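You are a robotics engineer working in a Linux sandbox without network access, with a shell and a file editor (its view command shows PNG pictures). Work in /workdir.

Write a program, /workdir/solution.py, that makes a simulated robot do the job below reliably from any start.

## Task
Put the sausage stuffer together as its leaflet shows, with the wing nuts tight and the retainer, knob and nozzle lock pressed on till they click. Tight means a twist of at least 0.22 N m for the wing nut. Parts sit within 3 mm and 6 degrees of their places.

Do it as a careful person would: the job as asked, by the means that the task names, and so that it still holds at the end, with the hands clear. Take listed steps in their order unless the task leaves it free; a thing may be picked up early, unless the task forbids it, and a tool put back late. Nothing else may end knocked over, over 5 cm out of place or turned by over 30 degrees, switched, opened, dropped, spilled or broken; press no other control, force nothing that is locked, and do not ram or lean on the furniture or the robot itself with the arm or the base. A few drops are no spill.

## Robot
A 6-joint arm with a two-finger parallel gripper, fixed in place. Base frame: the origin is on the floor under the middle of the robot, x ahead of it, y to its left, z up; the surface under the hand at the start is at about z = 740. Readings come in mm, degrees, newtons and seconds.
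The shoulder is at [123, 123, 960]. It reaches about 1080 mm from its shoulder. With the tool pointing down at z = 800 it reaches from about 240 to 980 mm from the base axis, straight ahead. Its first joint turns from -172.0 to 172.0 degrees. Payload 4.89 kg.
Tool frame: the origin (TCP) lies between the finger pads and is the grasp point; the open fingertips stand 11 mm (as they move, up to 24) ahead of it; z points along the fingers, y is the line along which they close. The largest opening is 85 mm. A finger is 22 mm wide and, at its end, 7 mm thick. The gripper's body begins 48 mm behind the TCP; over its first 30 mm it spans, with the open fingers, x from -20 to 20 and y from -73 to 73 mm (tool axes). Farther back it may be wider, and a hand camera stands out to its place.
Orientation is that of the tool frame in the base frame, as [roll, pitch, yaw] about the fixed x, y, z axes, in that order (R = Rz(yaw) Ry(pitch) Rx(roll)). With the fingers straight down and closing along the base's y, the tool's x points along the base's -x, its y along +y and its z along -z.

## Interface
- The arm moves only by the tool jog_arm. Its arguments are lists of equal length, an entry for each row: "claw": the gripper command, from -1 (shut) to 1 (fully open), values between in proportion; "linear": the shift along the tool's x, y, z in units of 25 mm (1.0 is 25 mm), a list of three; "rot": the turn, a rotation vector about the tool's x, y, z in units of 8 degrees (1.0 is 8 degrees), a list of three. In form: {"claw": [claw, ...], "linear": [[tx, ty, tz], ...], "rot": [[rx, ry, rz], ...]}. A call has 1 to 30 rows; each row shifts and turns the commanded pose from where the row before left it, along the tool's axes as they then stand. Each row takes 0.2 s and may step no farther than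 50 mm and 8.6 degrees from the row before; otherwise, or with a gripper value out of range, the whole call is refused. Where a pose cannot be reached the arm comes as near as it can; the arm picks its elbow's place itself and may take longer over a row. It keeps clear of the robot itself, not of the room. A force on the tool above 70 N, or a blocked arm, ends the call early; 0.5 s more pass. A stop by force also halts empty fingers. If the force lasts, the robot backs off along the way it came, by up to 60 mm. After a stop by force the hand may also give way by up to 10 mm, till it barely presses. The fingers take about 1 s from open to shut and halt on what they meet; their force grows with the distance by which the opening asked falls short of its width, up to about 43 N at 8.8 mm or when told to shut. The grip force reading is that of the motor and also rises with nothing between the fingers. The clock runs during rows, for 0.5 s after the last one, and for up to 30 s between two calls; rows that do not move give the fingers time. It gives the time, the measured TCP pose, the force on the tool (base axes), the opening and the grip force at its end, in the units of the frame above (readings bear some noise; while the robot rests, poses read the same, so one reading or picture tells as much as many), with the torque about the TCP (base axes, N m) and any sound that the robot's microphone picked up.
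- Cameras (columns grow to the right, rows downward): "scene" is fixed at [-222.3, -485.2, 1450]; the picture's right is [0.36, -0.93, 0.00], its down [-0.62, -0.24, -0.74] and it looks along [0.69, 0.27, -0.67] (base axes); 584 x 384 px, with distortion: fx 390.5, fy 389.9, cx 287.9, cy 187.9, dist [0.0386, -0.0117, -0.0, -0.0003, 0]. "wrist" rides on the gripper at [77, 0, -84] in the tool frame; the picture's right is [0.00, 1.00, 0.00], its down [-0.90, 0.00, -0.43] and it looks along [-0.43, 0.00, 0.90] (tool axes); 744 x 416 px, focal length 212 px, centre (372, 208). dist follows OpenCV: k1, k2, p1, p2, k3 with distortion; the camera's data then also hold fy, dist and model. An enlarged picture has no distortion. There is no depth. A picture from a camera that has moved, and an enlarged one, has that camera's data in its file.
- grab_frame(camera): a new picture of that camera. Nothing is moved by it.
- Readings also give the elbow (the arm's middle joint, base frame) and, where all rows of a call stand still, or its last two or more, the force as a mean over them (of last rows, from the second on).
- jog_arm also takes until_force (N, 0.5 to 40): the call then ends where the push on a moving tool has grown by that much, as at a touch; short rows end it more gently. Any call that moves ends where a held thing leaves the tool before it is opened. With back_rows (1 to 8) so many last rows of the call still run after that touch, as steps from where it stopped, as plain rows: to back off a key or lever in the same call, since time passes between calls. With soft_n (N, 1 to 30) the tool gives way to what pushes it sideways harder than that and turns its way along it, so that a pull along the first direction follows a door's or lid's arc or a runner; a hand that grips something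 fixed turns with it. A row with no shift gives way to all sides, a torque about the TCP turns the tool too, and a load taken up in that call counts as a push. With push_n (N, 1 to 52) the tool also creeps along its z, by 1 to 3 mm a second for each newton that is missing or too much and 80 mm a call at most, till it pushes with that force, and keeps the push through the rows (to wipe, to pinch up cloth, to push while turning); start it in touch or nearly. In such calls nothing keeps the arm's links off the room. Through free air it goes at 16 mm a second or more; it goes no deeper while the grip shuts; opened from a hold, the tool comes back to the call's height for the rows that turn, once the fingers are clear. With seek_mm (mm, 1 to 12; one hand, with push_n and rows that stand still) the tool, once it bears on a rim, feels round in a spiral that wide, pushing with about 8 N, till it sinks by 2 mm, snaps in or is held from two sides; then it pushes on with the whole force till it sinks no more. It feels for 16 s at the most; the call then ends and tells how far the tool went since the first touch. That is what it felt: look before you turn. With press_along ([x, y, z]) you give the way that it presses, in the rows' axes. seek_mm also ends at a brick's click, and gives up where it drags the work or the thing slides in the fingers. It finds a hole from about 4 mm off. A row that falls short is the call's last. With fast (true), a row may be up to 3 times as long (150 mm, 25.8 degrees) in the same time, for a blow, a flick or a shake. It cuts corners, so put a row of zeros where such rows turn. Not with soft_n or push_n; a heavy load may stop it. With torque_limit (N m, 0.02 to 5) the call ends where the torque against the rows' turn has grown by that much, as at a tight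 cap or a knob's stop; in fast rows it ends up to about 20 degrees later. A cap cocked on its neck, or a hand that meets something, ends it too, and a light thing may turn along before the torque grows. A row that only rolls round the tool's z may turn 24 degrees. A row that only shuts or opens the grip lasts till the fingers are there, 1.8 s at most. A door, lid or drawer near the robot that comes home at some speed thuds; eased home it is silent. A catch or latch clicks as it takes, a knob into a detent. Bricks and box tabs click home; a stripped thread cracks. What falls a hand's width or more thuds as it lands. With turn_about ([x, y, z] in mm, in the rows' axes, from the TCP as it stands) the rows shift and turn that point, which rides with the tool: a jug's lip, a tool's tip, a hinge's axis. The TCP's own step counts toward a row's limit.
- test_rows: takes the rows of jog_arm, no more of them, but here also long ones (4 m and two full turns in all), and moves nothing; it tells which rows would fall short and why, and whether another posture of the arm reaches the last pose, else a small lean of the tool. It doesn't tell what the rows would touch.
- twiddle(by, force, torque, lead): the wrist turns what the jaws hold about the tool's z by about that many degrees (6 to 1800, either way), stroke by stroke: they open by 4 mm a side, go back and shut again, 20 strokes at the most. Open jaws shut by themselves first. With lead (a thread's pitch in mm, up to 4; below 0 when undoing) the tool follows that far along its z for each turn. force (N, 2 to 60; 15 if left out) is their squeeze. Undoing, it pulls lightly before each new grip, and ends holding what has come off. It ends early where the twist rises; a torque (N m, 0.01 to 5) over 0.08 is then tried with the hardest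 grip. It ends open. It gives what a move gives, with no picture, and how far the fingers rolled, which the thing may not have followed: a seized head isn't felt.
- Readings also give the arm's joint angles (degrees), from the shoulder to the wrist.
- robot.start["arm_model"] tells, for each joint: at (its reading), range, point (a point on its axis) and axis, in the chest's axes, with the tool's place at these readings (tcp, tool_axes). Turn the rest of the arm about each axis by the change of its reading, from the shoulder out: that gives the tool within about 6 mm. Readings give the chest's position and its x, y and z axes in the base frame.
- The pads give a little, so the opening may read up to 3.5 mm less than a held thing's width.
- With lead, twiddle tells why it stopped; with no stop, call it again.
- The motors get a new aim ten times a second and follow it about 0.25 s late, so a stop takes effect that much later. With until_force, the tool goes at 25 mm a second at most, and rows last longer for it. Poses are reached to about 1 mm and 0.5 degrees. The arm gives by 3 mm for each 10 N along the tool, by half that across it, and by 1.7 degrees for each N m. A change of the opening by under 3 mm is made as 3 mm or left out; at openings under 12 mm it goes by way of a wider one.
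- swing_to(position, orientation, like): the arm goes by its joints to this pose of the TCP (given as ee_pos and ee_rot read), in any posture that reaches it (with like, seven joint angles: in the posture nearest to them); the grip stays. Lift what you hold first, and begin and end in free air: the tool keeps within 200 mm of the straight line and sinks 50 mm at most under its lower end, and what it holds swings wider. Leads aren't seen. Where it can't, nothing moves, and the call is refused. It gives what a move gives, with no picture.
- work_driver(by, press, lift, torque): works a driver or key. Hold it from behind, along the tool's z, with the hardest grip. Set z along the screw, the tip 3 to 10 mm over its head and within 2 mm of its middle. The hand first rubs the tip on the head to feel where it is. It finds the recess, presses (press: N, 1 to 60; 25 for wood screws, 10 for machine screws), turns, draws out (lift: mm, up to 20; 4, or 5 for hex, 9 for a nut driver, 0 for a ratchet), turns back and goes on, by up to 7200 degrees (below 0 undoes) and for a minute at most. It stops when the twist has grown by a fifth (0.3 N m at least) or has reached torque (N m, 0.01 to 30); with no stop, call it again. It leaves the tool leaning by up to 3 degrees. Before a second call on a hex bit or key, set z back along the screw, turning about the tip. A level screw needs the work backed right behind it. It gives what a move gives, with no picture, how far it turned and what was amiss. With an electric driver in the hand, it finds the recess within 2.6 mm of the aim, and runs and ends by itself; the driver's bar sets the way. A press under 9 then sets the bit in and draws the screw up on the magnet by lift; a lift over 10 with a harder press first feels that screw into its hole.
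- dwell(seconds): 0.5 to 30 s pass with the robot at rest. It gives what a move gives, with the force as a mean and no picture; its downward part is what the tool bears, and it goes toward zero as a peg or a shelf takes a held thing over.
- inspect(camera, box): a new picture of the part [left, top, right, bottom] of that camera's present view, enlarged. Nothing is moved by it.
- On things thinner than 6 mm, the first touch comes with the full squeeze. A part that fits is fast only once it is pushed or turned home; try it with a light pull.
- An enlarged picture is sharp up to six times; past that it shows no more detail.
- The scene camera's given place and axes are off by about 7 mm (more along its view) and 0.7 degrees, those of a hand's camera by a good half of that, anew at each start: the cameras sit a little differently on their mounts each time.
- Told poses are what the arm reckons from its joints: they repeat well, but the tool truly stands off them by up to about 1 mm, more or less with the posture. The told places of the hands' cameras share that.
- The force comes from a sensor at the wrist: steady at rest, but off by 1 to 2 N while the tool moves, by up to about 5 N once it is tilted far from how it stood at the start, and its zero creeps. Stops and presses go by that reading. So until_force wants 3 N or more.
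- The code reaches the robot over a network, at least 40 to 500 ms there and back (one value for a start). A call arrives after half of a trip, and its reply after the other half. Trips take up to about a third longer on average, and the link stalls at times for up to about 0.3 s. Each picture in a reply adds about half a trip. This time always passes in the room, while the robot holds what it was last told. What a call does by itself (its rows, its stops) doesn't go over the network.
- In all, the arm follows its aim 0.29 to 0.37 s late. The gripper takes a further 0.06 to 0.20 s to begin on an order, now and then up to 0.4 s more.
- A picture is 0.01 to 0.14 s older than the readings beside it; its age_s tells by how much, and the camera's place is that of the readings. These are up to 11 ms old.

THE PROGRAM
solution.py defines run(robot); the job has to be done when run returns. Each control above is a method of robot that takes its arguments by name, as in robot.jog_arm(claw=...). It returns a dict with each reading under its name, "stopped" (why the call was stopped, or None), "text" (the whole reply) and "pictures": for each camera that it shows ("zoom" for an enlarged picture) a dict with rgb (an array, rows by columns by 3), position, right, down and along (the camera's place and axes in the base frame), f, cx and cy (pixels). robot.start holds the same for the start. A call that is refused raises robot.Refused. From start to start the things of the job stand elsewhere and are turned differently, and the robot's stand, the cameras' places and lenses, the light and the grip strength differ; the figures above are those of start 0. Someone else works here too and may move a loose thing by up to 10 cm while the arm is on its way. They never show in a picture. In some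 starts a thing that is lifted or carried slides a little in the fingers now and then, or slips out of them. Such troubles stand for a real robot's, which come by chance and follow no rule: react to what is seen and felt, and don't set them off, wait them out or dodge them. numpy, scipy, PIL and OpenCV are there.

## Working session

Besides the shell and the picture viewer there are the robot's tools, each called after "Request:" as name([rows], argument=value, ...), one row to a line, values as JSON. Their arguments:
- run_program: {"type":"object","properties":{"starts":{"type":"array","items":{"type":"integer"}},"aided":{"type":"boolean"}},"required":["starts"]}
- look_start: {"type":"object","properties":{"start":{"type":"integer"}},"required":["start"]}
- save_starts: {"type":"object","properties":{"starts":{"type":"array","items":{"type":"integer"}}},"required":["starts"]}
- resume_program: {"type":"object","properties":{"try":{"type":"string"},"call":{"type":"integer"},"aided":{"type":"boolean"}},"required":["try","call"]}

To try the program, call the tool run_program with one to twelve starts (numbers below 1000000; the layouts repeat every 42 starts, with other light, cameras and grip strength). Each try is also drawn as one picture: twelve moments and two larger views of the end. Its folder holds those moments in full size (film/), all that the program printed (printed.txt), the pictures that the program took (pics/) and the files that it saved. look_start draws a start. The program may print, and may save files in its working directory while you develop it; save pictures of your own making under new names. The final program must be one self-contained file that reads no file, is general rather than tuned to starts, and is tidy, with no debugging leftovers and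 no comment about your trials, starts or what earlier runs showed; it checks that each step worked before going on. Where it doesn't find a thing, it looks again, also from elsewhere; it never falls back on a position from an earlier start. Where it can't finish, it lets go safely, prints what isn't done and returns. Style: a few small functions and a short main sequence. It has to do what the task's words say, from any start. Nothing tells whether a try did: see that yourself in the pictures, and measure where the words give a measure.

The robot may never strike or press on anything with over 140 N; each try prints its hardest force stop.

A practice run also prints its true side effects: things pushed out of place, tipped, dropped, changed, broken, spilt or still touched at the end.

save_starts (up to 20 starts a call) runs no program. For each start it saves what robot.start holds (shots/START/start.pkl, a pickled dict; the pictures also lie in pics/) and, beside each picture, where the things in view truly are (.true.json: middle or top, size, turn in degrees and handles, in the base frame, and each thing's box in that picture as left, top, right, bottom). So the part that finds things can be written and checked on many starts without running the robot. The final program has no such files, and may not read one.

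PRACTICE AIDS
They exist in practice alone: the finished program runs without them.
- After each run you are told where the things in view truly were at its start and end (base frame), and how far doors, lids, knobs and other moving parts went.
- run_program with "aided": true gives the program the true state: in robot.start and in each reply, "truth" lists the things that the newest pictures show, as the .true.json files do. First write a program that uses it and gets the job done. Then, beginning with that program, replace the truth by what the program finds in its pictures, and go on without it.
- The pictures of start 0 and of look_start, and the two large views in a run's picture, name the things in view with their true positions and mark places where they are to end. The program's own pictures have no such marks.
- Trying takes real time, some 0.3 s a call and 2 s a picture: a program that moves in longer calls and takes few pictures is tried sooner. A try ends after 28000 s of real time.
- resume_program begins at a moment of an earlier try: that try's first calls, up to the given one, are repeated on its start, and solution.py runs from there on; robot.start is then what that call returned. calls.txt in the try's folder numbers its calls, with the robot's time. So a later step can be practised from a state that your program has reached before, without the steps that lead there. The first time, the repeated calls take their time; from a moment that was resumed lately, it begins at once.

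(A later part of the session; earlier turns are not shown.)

```bash
cd /workdir/dev; cat src/c_arm.py src/g_world.py
```

```text
# ---------------------------------------------------------------- the arm

class Chain:
    """Kinematics of the arm in its elbow-up posture, with the lengths taken from the arm model."""

    def __init__(self, start):
        model = start["arm_model"]
        points = np.array(model["point"]) + start["chest position"]
        side = np.array(model["axis"][1])
        flat = points - np.outer(points @ side, side)
        self.root, self.offset = points[0], (points[5] - points[0]) @ side
        self.upper, self.fore = norm(flat[3] - flat[1]), norm(flat[4] - flat[3])
        wrist = points[5] + np.array(model["axis"][5]) * ((points[6] - points[5]) @ model["axis"][5])
        self.link = norm(wrist - points[5])
        self.tool = norm(np.add(model["tcp"], start["chest position"]) - wrist)
        self.limits = np.delete(np.array(model["range"], float), 2, axis=0)

    def joints(self, pose):
        """Joint angles that reach the pose, or None."""
        x_axis, z_axis = pose[:3, 0], pose[:3, 2]
        wrist = pose[:3, 3] - self.tool * z_axis - self.root
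        square = wrist[0] ** 2 + wrist[1] ** 2 - self.offset ** 2
        if square < 100 ** 2:
            return None
        base = heading(wrist) - heading([np.sqrt(square), self.offset])
        out, side = turn(base * Z).T[:2]
        link = unit(np.cross(z_axis, side))
        ahead, up = np.sqrt(square) - self.link * link @ out, wrist[2] - self.link * link[2]
        cosine = (ahead ** 2 + up ** 2 - self.upper ** 2 - self.fore ** 2) / (2 * self.upper * self.fore)
        if abs(cosine) > 1:
            return None
        bend = np.arccos(cosine)
        shoulder = heading([up, ahead]) - heading([self.upper + self.fore * cosine, self.fore * np.sin(bend)])
        elbow = np.degrees(bend)
        return np.array([base, shoulder, elbow, shoulder + elbow - heading([link @ out, -link[2]]),
                         90 + heading([z_axis @ np.cross(side, link), -z_axis @ side]),
                         heading([-link @ x_axis, -np.cross(z_axis, link) @ x_axis])])

    def links(self, joints):
        """The tool's pose, and the places of the shoulder, the elbow and the three wrist joints."""
        base, shoulder, elbow, pitch, yaw, roll = joints
        axes = turn(base * Z)
        elbow_at = self.root + axes @ turn(shoulder * Y) @ (self.upper * Z)
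        first = elbow_at + axes @ turn((shoulder + elbow) * Y) @ (self.fore * Z)
        second = first + self.offset * axes[:, 1]
        axes = axes @ turn((shoulder + elbow - pitch) * Y)
        third = second + self.link * axes[:, 0]
        axes = axes @ turn((90 - yaw) * X) @ turn(180 * Y) @ turn(roll * Z)
        return frame(third + self.tool * axes[:, 2], axes), np.array([self.root, elbow_at, first, second, third])


class Arm:
    """Moves the tool through poses. `aim` is the pose last commanded, and `load` the part held at `hold`."""

    def __init__(self, robot):
        self.robot, self.chain, self.claw = robot, Chain(robot.start), 1.0
        self.load = self.hold = None
        self.note(robot.start)
        self.aim = self.pose

    def note(self, reading):
        self.reading, self.gap = reading, reading["finger_gap"]
        self.pose = frame(reading["ee_pos"], Rotation.from_euler("xyz", reading["ee_rot"], degrees=True).as_matrix())
        self.joints = np.delete(reading["joint angles"], 2)
        if self.load:
            self.load.pose = self.pose @ self.hold
        return reading

    @staticmethod
    def steps(start, poses, stride, swing=8.0):
        """Rows (shift, turn) that lead straight from pose to pose."""
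        rows = []
        for end in poses:
            shift, rotation = end[:3, 3] - start[:3, 3], twist(inverse(start) @ end)
            count = int(np.ceil(max(norm(shift) / stride, norm(rotation) / swing, 0.1)))
            rows += [((start[:3, :3] @ turn(rotation * i / count)).T @ shift / count, rotation / count)
                     for i in range(count)]
            start = end
        return rows

    def arguments(self, rows):
        return dict(claw=[self.claw] * len(rows), linear=[(shift / 25).tolist() for shift, _ in rows],
                    rot=[(rotation / 8).tolist() for _, rotation in rows])

    def follow(self, poses, stride=48.0, pause=0, **options):
        """Go through the poses, then stand for `pause` rows. Returns the last reading."""
        rows = self.steps(self.aim, poses, stride) + [(0 * Z, 0 * Z)] * pause
        for first in range(0, len(rows), 30):
            self.note(self.robot.jog_arm(**self.arguments(rows[first:first + 30]), **options))
            if self.reading["stopped"]:
                break
        self.aim = poses[-1] if poses else self.aim
        miss = inverse(self.aim) @ self.pose
        if self.reading["stopped"] or norm(miss[:3, 3]) > 3 or norm(twist(miss)) > 1.5:
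            self.aim = self.pose
        return self.reading

    def shift(self, offset, **options):
        """Move by the offset from where the tool really is."""
        self.aim = frame(self.pose[:3, 3], self.aim[:3, :3])
        return self.follow([frame(offset) @ self.aim], **options)

    def settle(self, place, point=0 * Z):
        """Bring a point that rides with the tool as near to the place as the arm's small steps allow."""
        for tolerance in (0.3, 0.4, 0.5, 0.6):
            miss = place - carry(self.pose, point)
            if norm(miss * [1, 1, 0.7]) > tolerance:
                self.shift(miss, pause=2)

    def can_follow(self, poses):
        """Whether the robot itself sees no bar to going through the poses."""
        keep = np.unique(np.linspace(0, len(poses) - 1, min(len(poses), 30)).round().astype(int))
        rows = self.steps(self.aim, [poses[i] for i in keep], 1e4, 360)
        return "would fall short" not in self.robot.test_rows(**self.arguments(rows))

    def sweep(self, start, end):
        """Poses on the way from start to end with all joints turning evenly."""
        a, b = self.chain.joints(start), self.chain.joints(end)
        count = int(np.ceil(max(norm(end[:3, 3] - start[:3, 3]) / 40, np.abs(b - a).max() / 7, 1)))
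        while True:
            poses = [self.chain.links(a + (b - a) * (i + 1) / count)[0] for i in range(count)]
            if len(self.steps(start, poses, 48)) == count:
                return poses
            count += 1

    def open_to(self, *gaps):
        """Bring the fingers to each of these openings in turn."""
        claws, still = np.clip(np.array(gaps) / 42.6 - 1, -1, 1).tolist(), [[0, 0, 0]] * len(gaps)
        self.claw = claws[-1]
        return self.note(self.robot.jog_arm(claw=claws, linear=still, rot=still))

    def grip(self, width):
        """Shut on a thing of this width, in small steps so as not to flick it away."""
        return self.open_to(*[gap for gap in width + np.array([6.5, 3, -0.5, -4]) if gap > 12], width - 10)


# ---------------------------------------------------------------- keeping clear

class World:
    """What is known to stand on the table."""

    def __init__(self):
        self.base, self.mats, self.fixtures, self.parts, self.fitted = None, {}, [], [], []

    def stand_base(self, base):
        self.base = base
        self.fixtures = [(BASE, base), (LEAFLET, base @ LEAFLET_POSE), (TABLE, raised(base, TABLE_TOP - PLATE_TOP))]

    def loose(self, kind=None):
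        return [part for part in self.parts if part not in self.fitted and kind in (None, part.kind)]

    def missing(self):
        return [kind for kind in KINDS if sum(part.kind is kind for part in self.parts) < kind.count]

    def things(self, ignore=()):
        return self.fixtures + [(part.shape, part.pose) for part in self.parts if part not in ignore]

    def rest(self, part):
        """Take small errors out of a loose part's pose: set it level, and down on what it stands on."""
        if norm(part.pose[:2, 2]) * part.shape.reach < 0.7 and part.pose[2, 2] > 0:
            part.pose = levelled(part.pose, part.pose[2, 3])
        poses = [raised(part.pose, height) for height in np.linspace(-2, 2, 41)]
        clear = self.room(poses, np.c_[part.shape.skin, 0 * part.shape.skin[:, 0]], self.parts, 1) >= 0
        if clear.argmax():
            part.pose = poses[clear.argmax()]

    def room(self, poses, spheres, ignore=(), limit=15.0):
        """For each pose, the least distance (up to `limit`) between the things and balls that ride with it."""
        poses = np.asarray(poses)
        centres = spheres[:, :3] @ poses[:, :3, :3].transpose(0, 2, 1) + poses[:, None, :3, 3]
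        return self.gaps(centres, spheres[:, 3], ignore, limit).min(1)

    def gaps(self, centres, radii, ignore=(), limit=15.0):
        gaps, radii = np.full(centres.shape[:-1], float(limit)), np.broadcast_to(radii, centres.shape[:-1])
        for shape, pose in self.things(ignore):
            offsets = centres - carry(pose, shape.centre)
            near = np.einsum("...i,...i", offsets, offsets) < (shape.reach + radii + limit) ** 2
            if near.any():
                gaps[near] = np.minimum(gaps[near], shape.distance(carry(inverse(pose), centres[near])) - radii[near])
        return gaps


class Pilot:
    """Takes the hand from place to place without touching anything."""

    def __init__(self, arm, world):
        self.arm, self.chain, self.world = arm, arm.chain, world

    def posture(self, pose):
        """Joint angles for the pose if they are well inside their ranges and keep the wrist clear, else None."""
        joints = self.chain.joints(pose)
        if joints is None or joints[2] < 14 or not 25 < joints[4] < 155:
            return None
        if (joints < self.chain.limits[:, 0] + 4).any() or (joints > self.chain.limits[:, 1] - 4).any():
            return None
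        places = self.chain.links(joints)[1][1:]
        centres = np.vstack([np.linspace(a, b, 5) for a, b in zip(places, places[1:])])
        return joints if self.world.gaps(centres, 62).min() > 10 else None

    def within_reach(self, pose):
        """The pose, drawn towards the robot as far as it takes to reach it."""
        inward = unit((self.chain.root - pose[:3, 3]) * [1, 1, 0])
        for distance in range(0, 400, 10):
            joints = self.chain.joints(frame(distance * inward) @ pose)
            if joints is not None and joints[2] > 16:
                return frame(distance * inward) @ pose
        raise Trouble("a place is out of reach")

    def room(self, poses, limit=15.0):
        """The room round the hand and its load at each of the poses."""
        spheres, load = hand_balls(round(self.arm.gap)), self.arm.load
        if load:
            points = np.vstack([load.shape.skin[::5], np.linspace(0, 2 * load.shape.centre[2] * Z, 12)])
            spheres = np.vstack([spheres, np.c_[carry(self.arm.hold, points), np.ones(len(points))]])
        return self.world.room(poses, spheres, [load], limit)

    def above(self, pose):
        """The lowest pose straight over this one from which the hand is free to move sideways."""
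        heights = np.arange(0, 320, 4)
        tight = heights[self.room([raised(pose, height) for height in heights]) < 13]
        return raised(pose, max(tight, default=-4) + 4)

    def route(self, start, end):
        """The lowest clear way from start to end: up, across and down. None if there is none."""
        for level in min(start[2, 3], end[2, 3]) + np.arange(0, 400, 25):
            a, b = (self.within_reach(raised(pose, max(0, level - pose[2, 3]))) for pose in (start, end))
            path = [a, *self.arm.sweep(a, b), end]
            if self.room(tween([start, *path], 8)).min() > 10:
                return path
        return None

    def travel(self, end):
        """Rise clear, go to the pose, which lies in free air, and come to rest there. Returns whether there was a way."""
        start = self.above(self.arm.aim)
        path = self.route(start, end) if self.posture(end) is not None else None
        if path is None or not self.arm.can_follow([start, *path]):
            return False
        if self.arm.follow([start, *path], pause=3)["stopped"]:
            raise Trouble(f"the arm was stopped on its way: {self.arm.reading['stopped']}")
        return True
```

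```bash
cd /workdir/dev; cat src/h_grasp.py src/i_hand.py
```

```text
# ---------------------------------------------------------------- choosing a grip

SLACK = 10


@functools.cache
def grips(kind, pinch):
    """Ways to hold the kind by this pinch: the tool's poses in the part's frame, their costs, and gravity's levers."""
    tip, length, found = fingertip(pinch.width), pinch.high - pinch.low, []
    lines = lattice((-pinch.skew, pinch.skew), [0], np.linspace(pinch.low, pinch.high, 60)).reshape(2, -1, 3)
    heights = np.linspace(pinch.low, pinch.high, 7 if length < 50 else 15)
    depths = range(4, 9) if pinch.skew else (3, 5, 8, 12)
    middle = carry(inverse(pinch.seat), kind.shape.core)[:, 2].mean()
    for swing, height, offset, depth in itertools.product(range(-174, 181, 6), heights, (-7, 0, 7), depths):
        axes = tool_axes(0, swing)
        grip = frame(height * Z - axes @ (offset, 0, tip - depth), axes)
        across, _, along = np.moveaxis(carry(inverse(grip), lines), 2, 0)
        touch = (np.abs(across) < 10.5) & (tip - 36 < along) & (along < tip)
        if touch.any(1).all():
            cost = 12 / (length * touch.mean(1).min()) + 4 / (tip - along[touch].mean()) + abs(offset) / 20
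            lever = abs(lines[touch, 2].mean() - middle)
            found += [(pinch.seat @ spin(angle) @ grip, cost, lever) for angle in pinch.headings]
    return [np.array(column) for column in zip(*found)]


def awkwardness(tools, steepest=70):
    """The cost of tool poses that are tilted, or that have one finger higher than the other."""
    tilt, lean = np.degrees(np.arccos(np.clip(-tools[..., 2, 2], -1, 1))), np.degrees(np.arcsin(tools[..., 2, 1].clip(-1, 1)))
    return np.where((tilt < steepest) & (np.abs(lean) < 25), (tilt / 45) ** 2 + (lean / 8) ** 2, np.inf)


def tightness(world, part, tools, spheres, steepest=70):
    """The cost of tool poses that are awkward, or that bring these balls close to anything but the part."""
    costs = awkwardness(tools, steepest)
    live = costs < np.inf
    if live.any():
        room = world.room(tools[live], spheres, [part], 4)
        costs[live] += np.where(room > 0, 2.5 / (room.clip(0) + 1) - 0.5, np.inf)
    return costs


class Plan:
    """Take a part that lies at `start` with the tool at `pick`, where it is `width` wide, and bring it to `goal`."""

    def __init__(self, cost, width, start, pick, goal):
        self.cost, self.width, self.start, self.pick, self.goal = cost, width, start, pick, goal


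def easiest(pilot, part, tools, width, rise, steepest=70):
    """The cost and index of the best of these tool poses, each to be reached from `rise` above it."""
    opened, closed = hand_balls(round(width + SLACK)), hand_balls(round(width))
    costs = tightness(pilot.world, part, tools, np.vstack([opened, closed]), steepest)
    costs += np.array([norm(twist(inverse(pilot.arm.aim) @ tool)) if cost < np.inf else 0 for tool, cost in zip(tools, costs)]) / 600
    best = np.inf, None
    for index in np.argsort(costs):
        if costs[index] >= best[0]:
            break
        way = [raised(tools[index], height) for height in np.arange(10, rise + 15, 10)]
        if all(pilot.posture(pose) is not None for pose in (tools[index], way[-1])):
            room = pilot.world.room(way, opened, [part], 10).min()
            if room > 1:
                best = min(best, (costs[index] + 8 / room - 8 / 10, index), key=lambda entry: entry[0])
    return best


def candidates(world, part, pinch, starts, goals, steepest):
    """Grips (least cost in all, own cost, pose) that leave the fingertips room, roughly the best first."""
    poses, costs, levers = grips(part.kind, pinch)
    tips, spheres = tip_balls(pinch.width), hand_balls(round(pinch.width + 2))
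    costs = costs + levers * max(norm(starts[0, :2, 2]), norm(goals[0, :2, 2])) / 25
    bounds = costs + awkwardness(starts[:, None] @ poses).min(0) + awkwardness(goals[:, None] @ poses, steepest).min(0)
    order = np.argsort(bounds)[:np.isfinite(bounds).sum()]
    for batch in np.split(order, range(400, len(order), 400)):
        least = costs[batch] + tightness(world, part, starts[:, None] @ poses[batch], tips).min(0)
        live = least < np.inf
        least[live] += tightness(world, part, goals[:, None] @ poses[batch[live]], tips, steepest).min(0)
        for rank in np.argsort(least)[:np.isfinite(least).sum()]:
            if (part.shape.distance(carry(poses[batch[rank]], spheres[:, :3])) > spheres[:, 3]).all():
                yield least[rank], costs[batch[rank]], poses[batch[rank]]


def plan_grip(pilot, part, goals, rise, steepest=70, pinches=None):
    """The best plan that takes the part to one of the goals, lowering it by `rise` at the end. None if there is none."""
    starts, goals, plans = np.array(part.kind.variants(part.pose)), np.array(goals), []
    for pinch in pinches or part.kind.pinches:
        patience = 600
        for least, cost, grip in candidates(pilot.world, part, pinch, starts, goals, steepest):
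            patience -= 1 + 3 * len(plans)
            if patience < 0:
                break
            if all(least < plan.cost for plan in plans):
                pick_cost, pick = easiest(pilot, part, starts @ grip, pinch.width, 50)
                if pick is None:
                    continue
                place_cost, place = easiest(pilot, part, goals @ grip, pinch.width, rise, steepest)
                if place is not None:
                    plans.append(Plan(cost + pick_cost + place_cost, pinch.width, starts[pick], starts[pick] @ grip, goals[place]))
    return min(plans, key=lambda plan: plan.cost, default=None)


# ---------------------------------------------------------------- handling parts

class Hand:
    """Looks at parts, picks them up and sets them down."""

    def __init__(self, robot):
        self.arm, self.world = Arm(robot), World()
        self.eye, self.pilot = Eye(self.arm), Pilot(self.arm, self.world)

    def picture(self, part):
        blockers = [thing for thing in self.world.things([part]) if thing[0] not in (TABLE, LEAFLET)]
        return self.eye.shoot(part.centre, part.shape.reach + 10, blockers)

    def hover(self, pose):
        if not self.pilot.travel(self.pilot.above(pose)):
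            raise Trouble("there is no clear way for the arm")

    def study(self, part):
        """Pictures of the part from either side of where the hand is, and from there."""
        home, views = self.arm.aim, []
        for shift in np.outer((60, -60), unit(home[:3, 1] * [1, 1, 0])):
            if self.pilot.travel(self.pilot.above(frame(shift) @ home)):
                views.append(self.picture(part))
        self.hover(home)
        return views + [self.picture(part)]

    def locate(self, part, views):
        """Bring the part's pose up to date from the views."""
        seen = refined(part.kind, part.pose, views)
        SEEN("locate", self, part, seen, views)  #dev
        if seen.score < 0.5:
            raise Lost(part)
        part.pose = seen.pose

    def take(self, part, plan):
        """Grip the part as planned and lift it."""
        arm = self.arm
        self.hover(plan.pick)
        arm.open_to(plan.width + SLACK)
        if arm.follow([raised(plan.pick, 4)], stride=5, until_force=5)["stopped"]:
            raise Trouble(f"the fingers met something on their way to the {part.kind.name}")
        arm.shift(plan.pick[:3, 3] - arm.pose[:3, 3], stride=2, pause=2)
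        arm.settle(plan.pick[:3, 3])
        spare = carry(plan.pick, tip_balls(plan.width)[:, :3])[:, 2].min() - 1.5 - carry(part.pose, part.shape.skin)[:, 2].min()
        if part.kind in SLIGHT and -0.5 < spare < 4:
            arm.shift(-(spare + 3) * Z, stride=1, until_force=4)
        LOG("  at pick", round(spare, 1), arm.pose[:3, 3] - plan.pick[:3, 3], arm.reading["wrist_force"])  #dev
        PEEK("open", self, part)  #dev
        arm.grip(plan.width)
        hold = inverse(arm.pose) @ plan.start
        hold[1, 3] = (inverse(plan.pick) @ plan.start)[1, 3]
        arm.load, arm.hold = part, hold
        arm.follow([], pause=1)
        if part.kind.soft:
            part.shape = part.shape.squashed(1 - 9.3 / plan.width)
        PEEK("shut", self, part)  #dev
        arm.follow([raised(arm.aim, 15)], stride=5)
        self.hover(arm.aim)
        PEEK("lifted", self, part)  #dev

    def lower(self, goal):
        """Lower the held part on to the goal, trying round about where it meets a rim. Returns how far short it ends."""
        arm, part = self.arm, self.arm.load
        point, offsets = arm.hold[:3, 3], iter(PECKS)
        offset = next(offsets)
        while True:
            height = part.pose[2, 3] - goal[2, 3]
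            arm.settle(goal[:3, 3] + offset + height * Z, point)
            leg = height + 1 if height < 25 else min(height - 12, 58)
            stopped = arm.follow([raised(arm.aim, -leg)], stride=2, until_force=4)["stopped"]
            height = part.pose[2, 3] - goal[2, 3]
            LOG("  lower", round(height, 1), "off", part.pose[:2, 3] - goal[:2, 3], arm.reading["wrist_force"], arm.reading["torque"], stopped and stopped[:25], arm.reading.get("sound"))  #dev
            if height < 2:
                return height
            if stopped:
                offset = next(offsets, None)
                if offset is None:
                    return height
                arm.shift(3 * Z)

    def release(self, width):
        """Let go of the part and rise clear of it."""
        self.arm.load.shape, self.arm.load = self.arm.load.kind.shape, None
        self.arm.open_to(width + SLACK)
        self.arm.follow([self.pilot.above(raised(self.arm.aim, 30))], stride=12)


class Lost(Trouble):
    def __init__(self, part):
        super().__init__(f"the {part.kind.name} is not where it was")
        self.part = part


PECKS = [0 * Z] + [radius * turn(angle * Z)[0] for radius, count in ((1, 6), (2, 10))
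                   for angle in np.linspace(0, 360, count, endpoint=False)]
```

```bash
cd /workdir/dev; cat src/ia_search.py src/j_job.py; cat harness.py build.py x_steps.py x_nut.py
```

```text
# ---------------------------------------------------------------- getting to know the table

SURVEYS = [(325, -65), (-325, -65), (0, -110)], [(400, -20), (-400, -20), (230, -120), (-230, -120)]


def spot_base(hand):
    """Rough pose of the base, from either camera and from several places."""
    arm = hand.arm
    arm.follow([raised(arm.pose, max(0, 1100 - arm.pose[2, 3]))], pause=3)
    for toward in (-20, 20, -60, 60):
        for camera in ("wrist", "scene"):
            base = red_plate(View(arm.robot.grab_frame(camera=camera)["pictures"][camera]))
            if base is not None:
                return base
        hand.pilot.travel(frame(turn(toward * Z) @ (480, 0, 1130), tool_axes(toward)))
    raise Trouble("the stuffer's base is nowhere to be seen")


def measure_base(hand, base):
    """Look at the base from all round, which also shows how the camera sits on the hand."""
    eye, world, views = hand.eye, hand.world, []
    for yaw, pitch, distance, tilt in ((0, 12, 350, -3), (80, 45, 400, 30), (80, 5, 340, 0), (0, 60, 330, 35),
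                                       (0, 10, 280, -20), (-80, 5, 340, 0), (-80, 45, 400, 30)):
        world.stand_base(base)
        middle = carry(base, (0, -25, 70))
        if hand.pilot.travel(hand.pilot.within_reach(viewpoint(middle, heading(base[:3, 1]) + yaw, pitch, distance, tilt))):
            views.append(eye.shoot(middle, 135))
            seen = red_plate(views[0]) if len(views) == 1 else None
            if seen is not None:
                base = fit(BASE, seen, views, (10, 6, 3, 2), (20, 20, 2, 0.02, 0.02, 10))
    world.stand_base(eye.calibrate(base, views))
    LOG("base", world.base[:3, 3], np.round([agreement(BASE, world.base, [view]) for view in views], 2))  #dev
    return len(views) > 3 and agreement(BASE, world.base, views) > 0.65


def overlook(hand, x, y):
    """Pictures of the table round a place in the base's frame, from four sides."""
    base, views = hand.world.base, []
    hand.arm.open_to(85)
    for aside, back in ((-130, -150), (-130, 90), (130, 90), (130, -150)):
        axes = tool_axes(heading(base[:3, 1]), heading([350, -back]) - 10)
        pose = frame(carry(base, (x + aside * np.copysign(1, x), y + back, 350)) - axes @ CAMERA_MOUNT[:3, 3], axes)
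        if hand.pilot.travel(hand.pilot.above(hand.pilot.within_reach(pose))):
            views += [hand.eye.shoot(target, 90) for target in carry(base, lattice((x - 95, x + 95), (y - 115, y, y + 115), [10]))]
    return views


def find_mat(world, side, views):
    rough = [world.base @ frame((298 * side, -55, MAT_TOP - PLATE_TOP)) @ spin(yaw) for yaw in range(-6, 7, 2)]
    shifts = lattice(*[range(-30, 31, 2)] * 2, *[[0]] * 4)
    mat = fit(MAT, best_match(MAT, rough, shifts, views)[1], views, (5, 3, 2, 1), (30, 30, 0.1, 0.02, 0.02, 10))
    world.fixtures += [(MAT, mat), (STANDS if side > 0 else RAILS, mat)]
    world.mats[side] = mat


def survey(hand, x, y):
    """Bring what is known of the loose parts round a place in the base's frame up to date."""
    world, views = hand.world, overlook(hand, x, y)
    if abs(x) > 300 and np.sign(x) not in world.mats:
        find_mat(world, np.sign(x), views)
    for part in world.loose():
        near = best_views(views, part.centre)
        if len(near) > 2 and refined(part.kind, part.pose, near, 0).score < 0.45:
            world.parts.remove(part)
    identify(world, carry(world.base, lattice(np.arange(x - 230, x + 231, 4), np.arange(-248, y + 171, 4), [-3])), views)


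def search(hand, near):
    """Survey the table, beginning near a point, until no part is missing."""
    near = carry(inverse(hand.world.base), near)[:2]
    for x, y in [place for places in SURVEYS for place in sorted(places, key=lambda place: norm(place - near))]:
        if hand.world.missing():
            survey(hand, x, y)


# ---------------------------------------------------------------- the job

class Step:
    """Put a part of this kind at `place` in the base's frame, in line with the part of kind `on` if given.

    It is let go `drop` above its place; `finish` is what makes it fast before that.
    """

    def __init__(self, kind, place, on=None, drop=0, finish=None, axes=None):
        self.kind, self.place, self.on, self.drop, self.finish = kind, frame(place, axes), on, drop, finish
        self.part = None


class Job:
    def __init__(self, robot):
        self.hand = Hand(robot)
        self.arm, self.world, self.pilot = self.hand.arm, self.hand.world, self.hand.pilot

    def seat(self, step):
        """Where the step's part is to end."""
        anchors = [levelled(part.pose, self.world.base[2, 3]) for part in self.world.fitted if part.kind is step.on]
        return (*anchors, self.world.base)[0] @ step.place

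    def goals(self, step):
        """The poses at which the step's part may be let go."""
        goal = raised(self.seat(step), step.drop)
        return [goal @ spin(angle) for angle in range(0, 360, 15)] if step.kind is NUT else step.kind.variants(goal)

    def free_places(self, part):
        """Places on the mats that are far from other things and near the part, the best first."""
        places = np.vstack([carry(pose, lattice(range(-100, 101, 25), range(-60, 116, 25), [0]))
                            for shape, pose in self.world.fixtures if shape is MAT])
        room = np.min([norm((places - other.centre)[:, :2]) - other.shape.reach
                       for other in self.world.parts if other is not part], axis=0)
        return places[np.argsort(0.1 * norm(places - part.centre) - np.minimum(room, 80))]

    def detours(self, part):
        """Sets of poses at which the part could be set down to be taken anew, the most helpful first."""
        on_side = [turn(90 * axis) for axis in (X, -X, Y, -Y)] if part.pose[2, 2] < -0.3 else []
        for ways in filter(None, ([np.eye(3)], on_side, [part.kind.variants(part.pose)[0][:3, :3]])):
            rests = [frame(axes=turn(yaw * Z) @ way) @ frame(-part.shape.centre) for way in ways for yaw in range(0, 360, 15)]
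            rests = [raised(rest, -carry(rest, part.shape.skin)[:, 2].min()) for rest in rests]
            for place in self.free_places(part)[[0, 6]]:
                yield [frame(place) @ rest for rest in rests
                       if abs(rest[2, 2]) > 0.95 or angle_between(rest[:2, 2], -place[:2]) < 35]

    def plan(self, part, step):
        """A plan that brings the part to its place, or else one that sets it down where it is easier to take."""
        self.world.rest(part)
        direct = plan_grip(self.pilot, part, self.goals(step), 200, *((3, [WINGS]) if step.kind is NUT else ()))
        plans = [direct]
        for goals in self.detours(part):
            if any(plan and plan.cost < 12 for plan in plans):
                break
            plans.append(plan_grip(self.pilot, part, goals, 40))
        if not any(plans):
            raise Trouble(f"there is no way to grip the {part.kind.name}")
        best = min(filter(None, plans), key=lambda plan: plan.cost)
        return best, best is direct

    def install(self, step):
        hand, arm = self.hand, self.arm
        for _ in range(5):
            part = self.world.loose(step.kind)[0]
            plan, direct = self.plan(part, step)
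            hand.hover(raised(plan.pick, 40))
            arm.open_to(85)
            try:
                hand.locate(part, hand.study(part))
            except Lost:
                self.world.parts.remove(part)
                search(hand, part.centre)
                continue
            plan, direct = self.plan(part, step)
            LOG("  plan", direct, round(plan.cost, 1), "tilt", round(angle_between(plan.pick[:3, 2], -Z)), "origin in tool", (inverse(plan.pick) @ plan.start)[:3, 3])  #dev
            hand.take(part, plan)
            hand.hover(plan.goal @ inverse(arm.hold))
            PEEK("hover", hand, part)  #dev
            hand.lower(plan.goal)
            if direct and step.finish:
                step.finish(hand, plan.goal)
            PEEK("down", hand, part)  #dev
            hand.release(plan.width)
            if direct:
                break
        part.pose = raised(plan.goal, -step.drop)
        if step.kind is NUT:
            tighten(hand, part)
        arm.open_to(85)
        try:
            hand.locate(part, hand.study(part))
        except Lost:
            pass
        LOG("  result", carry(inverse(self.seat(step)), part.pose[:3, 3]))  #dev
        self.world.fitted.append(part)


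def click(hand, goal):
    arm = hand.arm
    for _ in range(12):
        r = arm.follow([raised(arm.aim, -1.5)], pause=2)
        LOG("  press", round(arm.load.pose[2, 3] - goal[2, 3], 1), r["wrist_force"], r.get("heard"))  #dev
        if r["wrist_force"][2] > 35 or r.get("heard"):
            break
    arm.shift(0 * Z)


def start_thread(hand, goal):
    arm = hand.arm
    save_state(JOB, 100)
    raise Trouble("stop")


def tighten(hand, part):
    pass


STEPS = [
    Step(CUP, (0, 0, 0)),
    Step(GASKET, (0, 0, 32), CUP, drop=15),
    Step(PLUNGER, (0, 0, 37), CUP),
    Step(SEAL, (0, 0, 45), PLUNGER, drop=2),
    Step(RETAINER, (0, 0, 51), PLUNGER, finish=click),
    Step(BARREL, (0, 0, 37), CUP),
    Step(HEAD, (0, 0, 157)),
    Step(BUSH, (0, 0, 159)),
    *[Step(WASHER, (side * POST_X, 0, 169), drop=6) for side in SIDES],
    *[Step(NUT, (side * POST_X, 0, 172), drop=11, finish=start_thread) for side in SIDES],
    Step(KNOB, (0, 0, 200), PLUNGER, finish=click),
    Step(STEEL, (0, -50.5, 17), CUP, axes=turn(90 * X)),
    Step(LOCK, (0, -42, 32), CUP, finish=click),
    Step(WIDE, (-PEG_X, PEG_Y, 0)),
    Step(THIN, (PEG_X, PEG_Y, 0))]
import pickle, time, traceback
np.set_printoptions(suppress=True,linewidth=200,precision=2)
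KIND={k.name:k for k in KINDS}
def cached(robot):
    if RESUME: return RESUME
    return CACHE.get(str(np.round(robot.start['pictures']['scene']['position']).astype(int).tolist()))
def from_cache(robot, world, eye):
    C=cached(robot);eye.mount=np.array(C['mount']);base=np.array(C['base'])
    world.stand_base(base);world.mats={1:np.array(C['mats'][0]),-1:np.array(C['mats'][1])};world.fixtures+=[(MAT,world.mats[1]),(MAT,world.mats[-1]),(STANDS,world.mats[1]),(RAILS,world.mats[-1])]
    world.parts=[Part(KIND[n],np.array(P)) for n,P in C['parts']]
    return base
DUMP=[]
def LOG(*a): print(*a,flush=True)
def pack(v): return dict(rgb=v.rgb,f=v.f,centre=v.centre,pose=v.pose,tool=v.tool,shrink=v.shrink)
def delta(a,b,tool,shape):
    R=tool[:3,:3]; return np.r_[R.T@(carry(b,shape.centre)-carry(a,shape.centre)), R.T@np.degrees(np.cross(a[:3,2],b[:3,2]))]
def truth_of(hand,part):
    T=[u for u in hand.arm.robot.last_truth if u['name']==part.kind.name] if hasattr(hand.arm.robot,'last_truth') else []
    return T
def SEEN(tag,hand,part,seen,views):
    LOG(f'  {tag} {part.kind.name} {seen.score:.2f} moved',seen.centre-part.centre,'tilt',round(angle_between(seen.pose[:3,2],Z),1),'at',carry(inverse(hand.world.fixtures[0][1]),seen.pose[:3,3]))
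    DUMP.append((tag,part.kind.name,seen.pose,hand.arm.gap,[pack(v) for v in views]))
def PEEK(tag,hand,part):
    v=hand.picture(part);P=fit(part.shape,part.pose,[v],(2,1.2,.6,.4),(3,3,3,5,5,5))
    LOG(f'  peek {tag} {agreement(part.shape,P,[v]):.2f}',delta(part.pose,P,hand.arm.pose,part.shape),'gap',hand.arm.gap,hand.arm.reading['finger_force'])
    DUMP.append((tag,part.kind.name,part.pose,hand.arm.gap,[pack(v)]))
def dump(): pickle.dump(DUMP,open('dump.pkl','wb'))

def save_state(job,k):
    r=lambda P:np.round(P,6).tolist();w=job.world
    pickle.dump(dict(step=k,time=job.arm.reading['time'],claw=job.arm.claw,base=r(w.base),mount=r(job.hand.eye.mount),mats=[r(w.mats[1]),r(w.mats[-1])],load=(w.parts.index(job.arm.load),r(job.arm.hold)) if job.arm.load else None,parts=[(p.kind.name,r(p.pose)) for p in w.parts],fitted=[w.parts.index(p) for p in w.fitted]),open(f'state{k}.pkl','wb'))
def resumed(robot):
    job=Job(robot);from_cache(robot,job.world,job.hand.eye);C=cached(robot)
    job.world.fitted=[job.world.parts[i] for i in C.get('fitted',[])];job.arm.claw=C.get('claw',1.)
    if C.get('load'): job.arm.load=job.world.parts[C['load'][0]];job.arm.hold=np.array(C['load'][1])
    global JOB;JOB=job
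    return job,C.get('step',0)
import sys,glob
src=''.join(open(p).read() for p in sorted(glob.glob('/workdir/dev/src/*.py'))).rstrip('\n')+'\n'
if len(sys.argv)>1:
    R=None
    if len(sys.argv)>3:
        import pickle
        d=glob.glob(f'/workdir/runs/{sys.argv[2]}*')[0];R=pickle.load(open(f'{d}/state{sys.argv[3]}.pkl','rb'))
        L=[l.split() for l in open(d+'/calls.txt') if l[0].isdigit()]
        print('resume',d,'call',[l[0] for l in L if abs(float(l[1])-R['time'])<.06])
    src+='\n\nRESUME='+repr(R)+'\nCACHE='+open('/workdir/dev/cache.txt').read()+'\n'+open('/workdir/dev/harness.py').read()+'\n'+open(sys.argv[1]).read()
else:
    src=''.join(l for l in src.splitlines(True) if not l.rstrip().endswith('#dev'))
open('/workdir/solution.py','w').write(src)
compile(src,'solution.py','exec')
def run(robot):
    job,first=resumed(robot)
    try:
        for k in range(first,17):
            save_state(job,k);LOG('==',k,STEPS[k].kind.name,job.arm.reading['time']);job.install(STEPS[k])
        save_state(job,k+1)
    except Exception: traceback.print_exc()
    dump()
def run(robot):
    job,first=resumed(robot);hand,arm,world=job.hand,job.arm,job.world
    try:
        part=world.loose(NUT)[1]
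        for tilt,lean,zc in ((0,0,12),(30,0,9),(45,0,11),(45,8,11),(30,8,9)):
            if part.pose[2,2]>.5: LOG('upright');break
            hand.hover(frame(part.centre+40*Z,tool_axes(-45)));arm.open_to(85)
            try: hand.locate(part,hand.study(part))
            except Lost:
                world.parts.remove(part);search(hand,part.centre);part=world.loose(NUT)[1]
                hand.hover(frame(part.centre+40*Z,tool_axes(-45)));hand.locate(part,hand.study(part))
            if part.pose[2,2]>.5: LOG('upright');break
            a=unit(part.pose[:3,2]*[1,1,0]);w=part.pose[:3,0];roll=np.degrees(np.arcsin(w[2]))
            h=unit(np.cross(Z,a));h*=np.sign(h@w)*np.sign(roll)   # towards raised wing
            y=h*np.cos(np.radians(lean))+Z*np.sin(np.radians(lean));down=-unit(np.cross(a,y))*np.sign(np.cross(a,y)[2])
            z=down*np.cos(np.radians(tilt))-a*np.sin(np.radians(tilt))
            best=None
            for s in (1,-1):
                R=np.array([np.cross(s*y,z),s*y,z]).T;corner=np.array([11*np.sign(R[2,0])*-1 if tilt else 0,0,fingertip(36.5)])
                P=frame(carry(part.pose,(0,0,zc))+8*down-R@corner,R)
                if hand.pilot.posture(P) is not None and (best is None or R[2,0]>best[2,0]): best=P
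            LOG('trial',tilt,lean,'roll',round(roll,1))
            hand.hover(raised(best,10));arm.open_to(43);arm.follow([raised(best,6)],stride=5,pause=2);arm.settle(raised(best,6)[:3,3])
            r=arm.follow([raised(arm.aim,-9)],stride=1,until_force=3);LOG('  touch',arm.pose[:3,3]-best[:3,3],r['wrist_force'],r['stopped'])
            PEEK('open',hand,part)
            for g in (39.5,36,33,27): r=arm.open_to(g);LOG('   ',g,arm.gap,r['finger_force'],r['wrist_force'])
            PEEK('shut',hand,part)
            arm.load,arm.hold=part,inverse(arm.pose)@part.pose;low=arm.pose
            r=arm.follow([raised(arm.aim,15)],stride=3,pause=25);LOG('  lifted',arm.gap,r['finger_force'],r['stopped'])
            PEEK('lifted',hand,part)
            arm.follow([raised(low,1)],stride=2,until_force=4);hand.release(37)
    except Exception: traceback.print_exc()
    dump()
```

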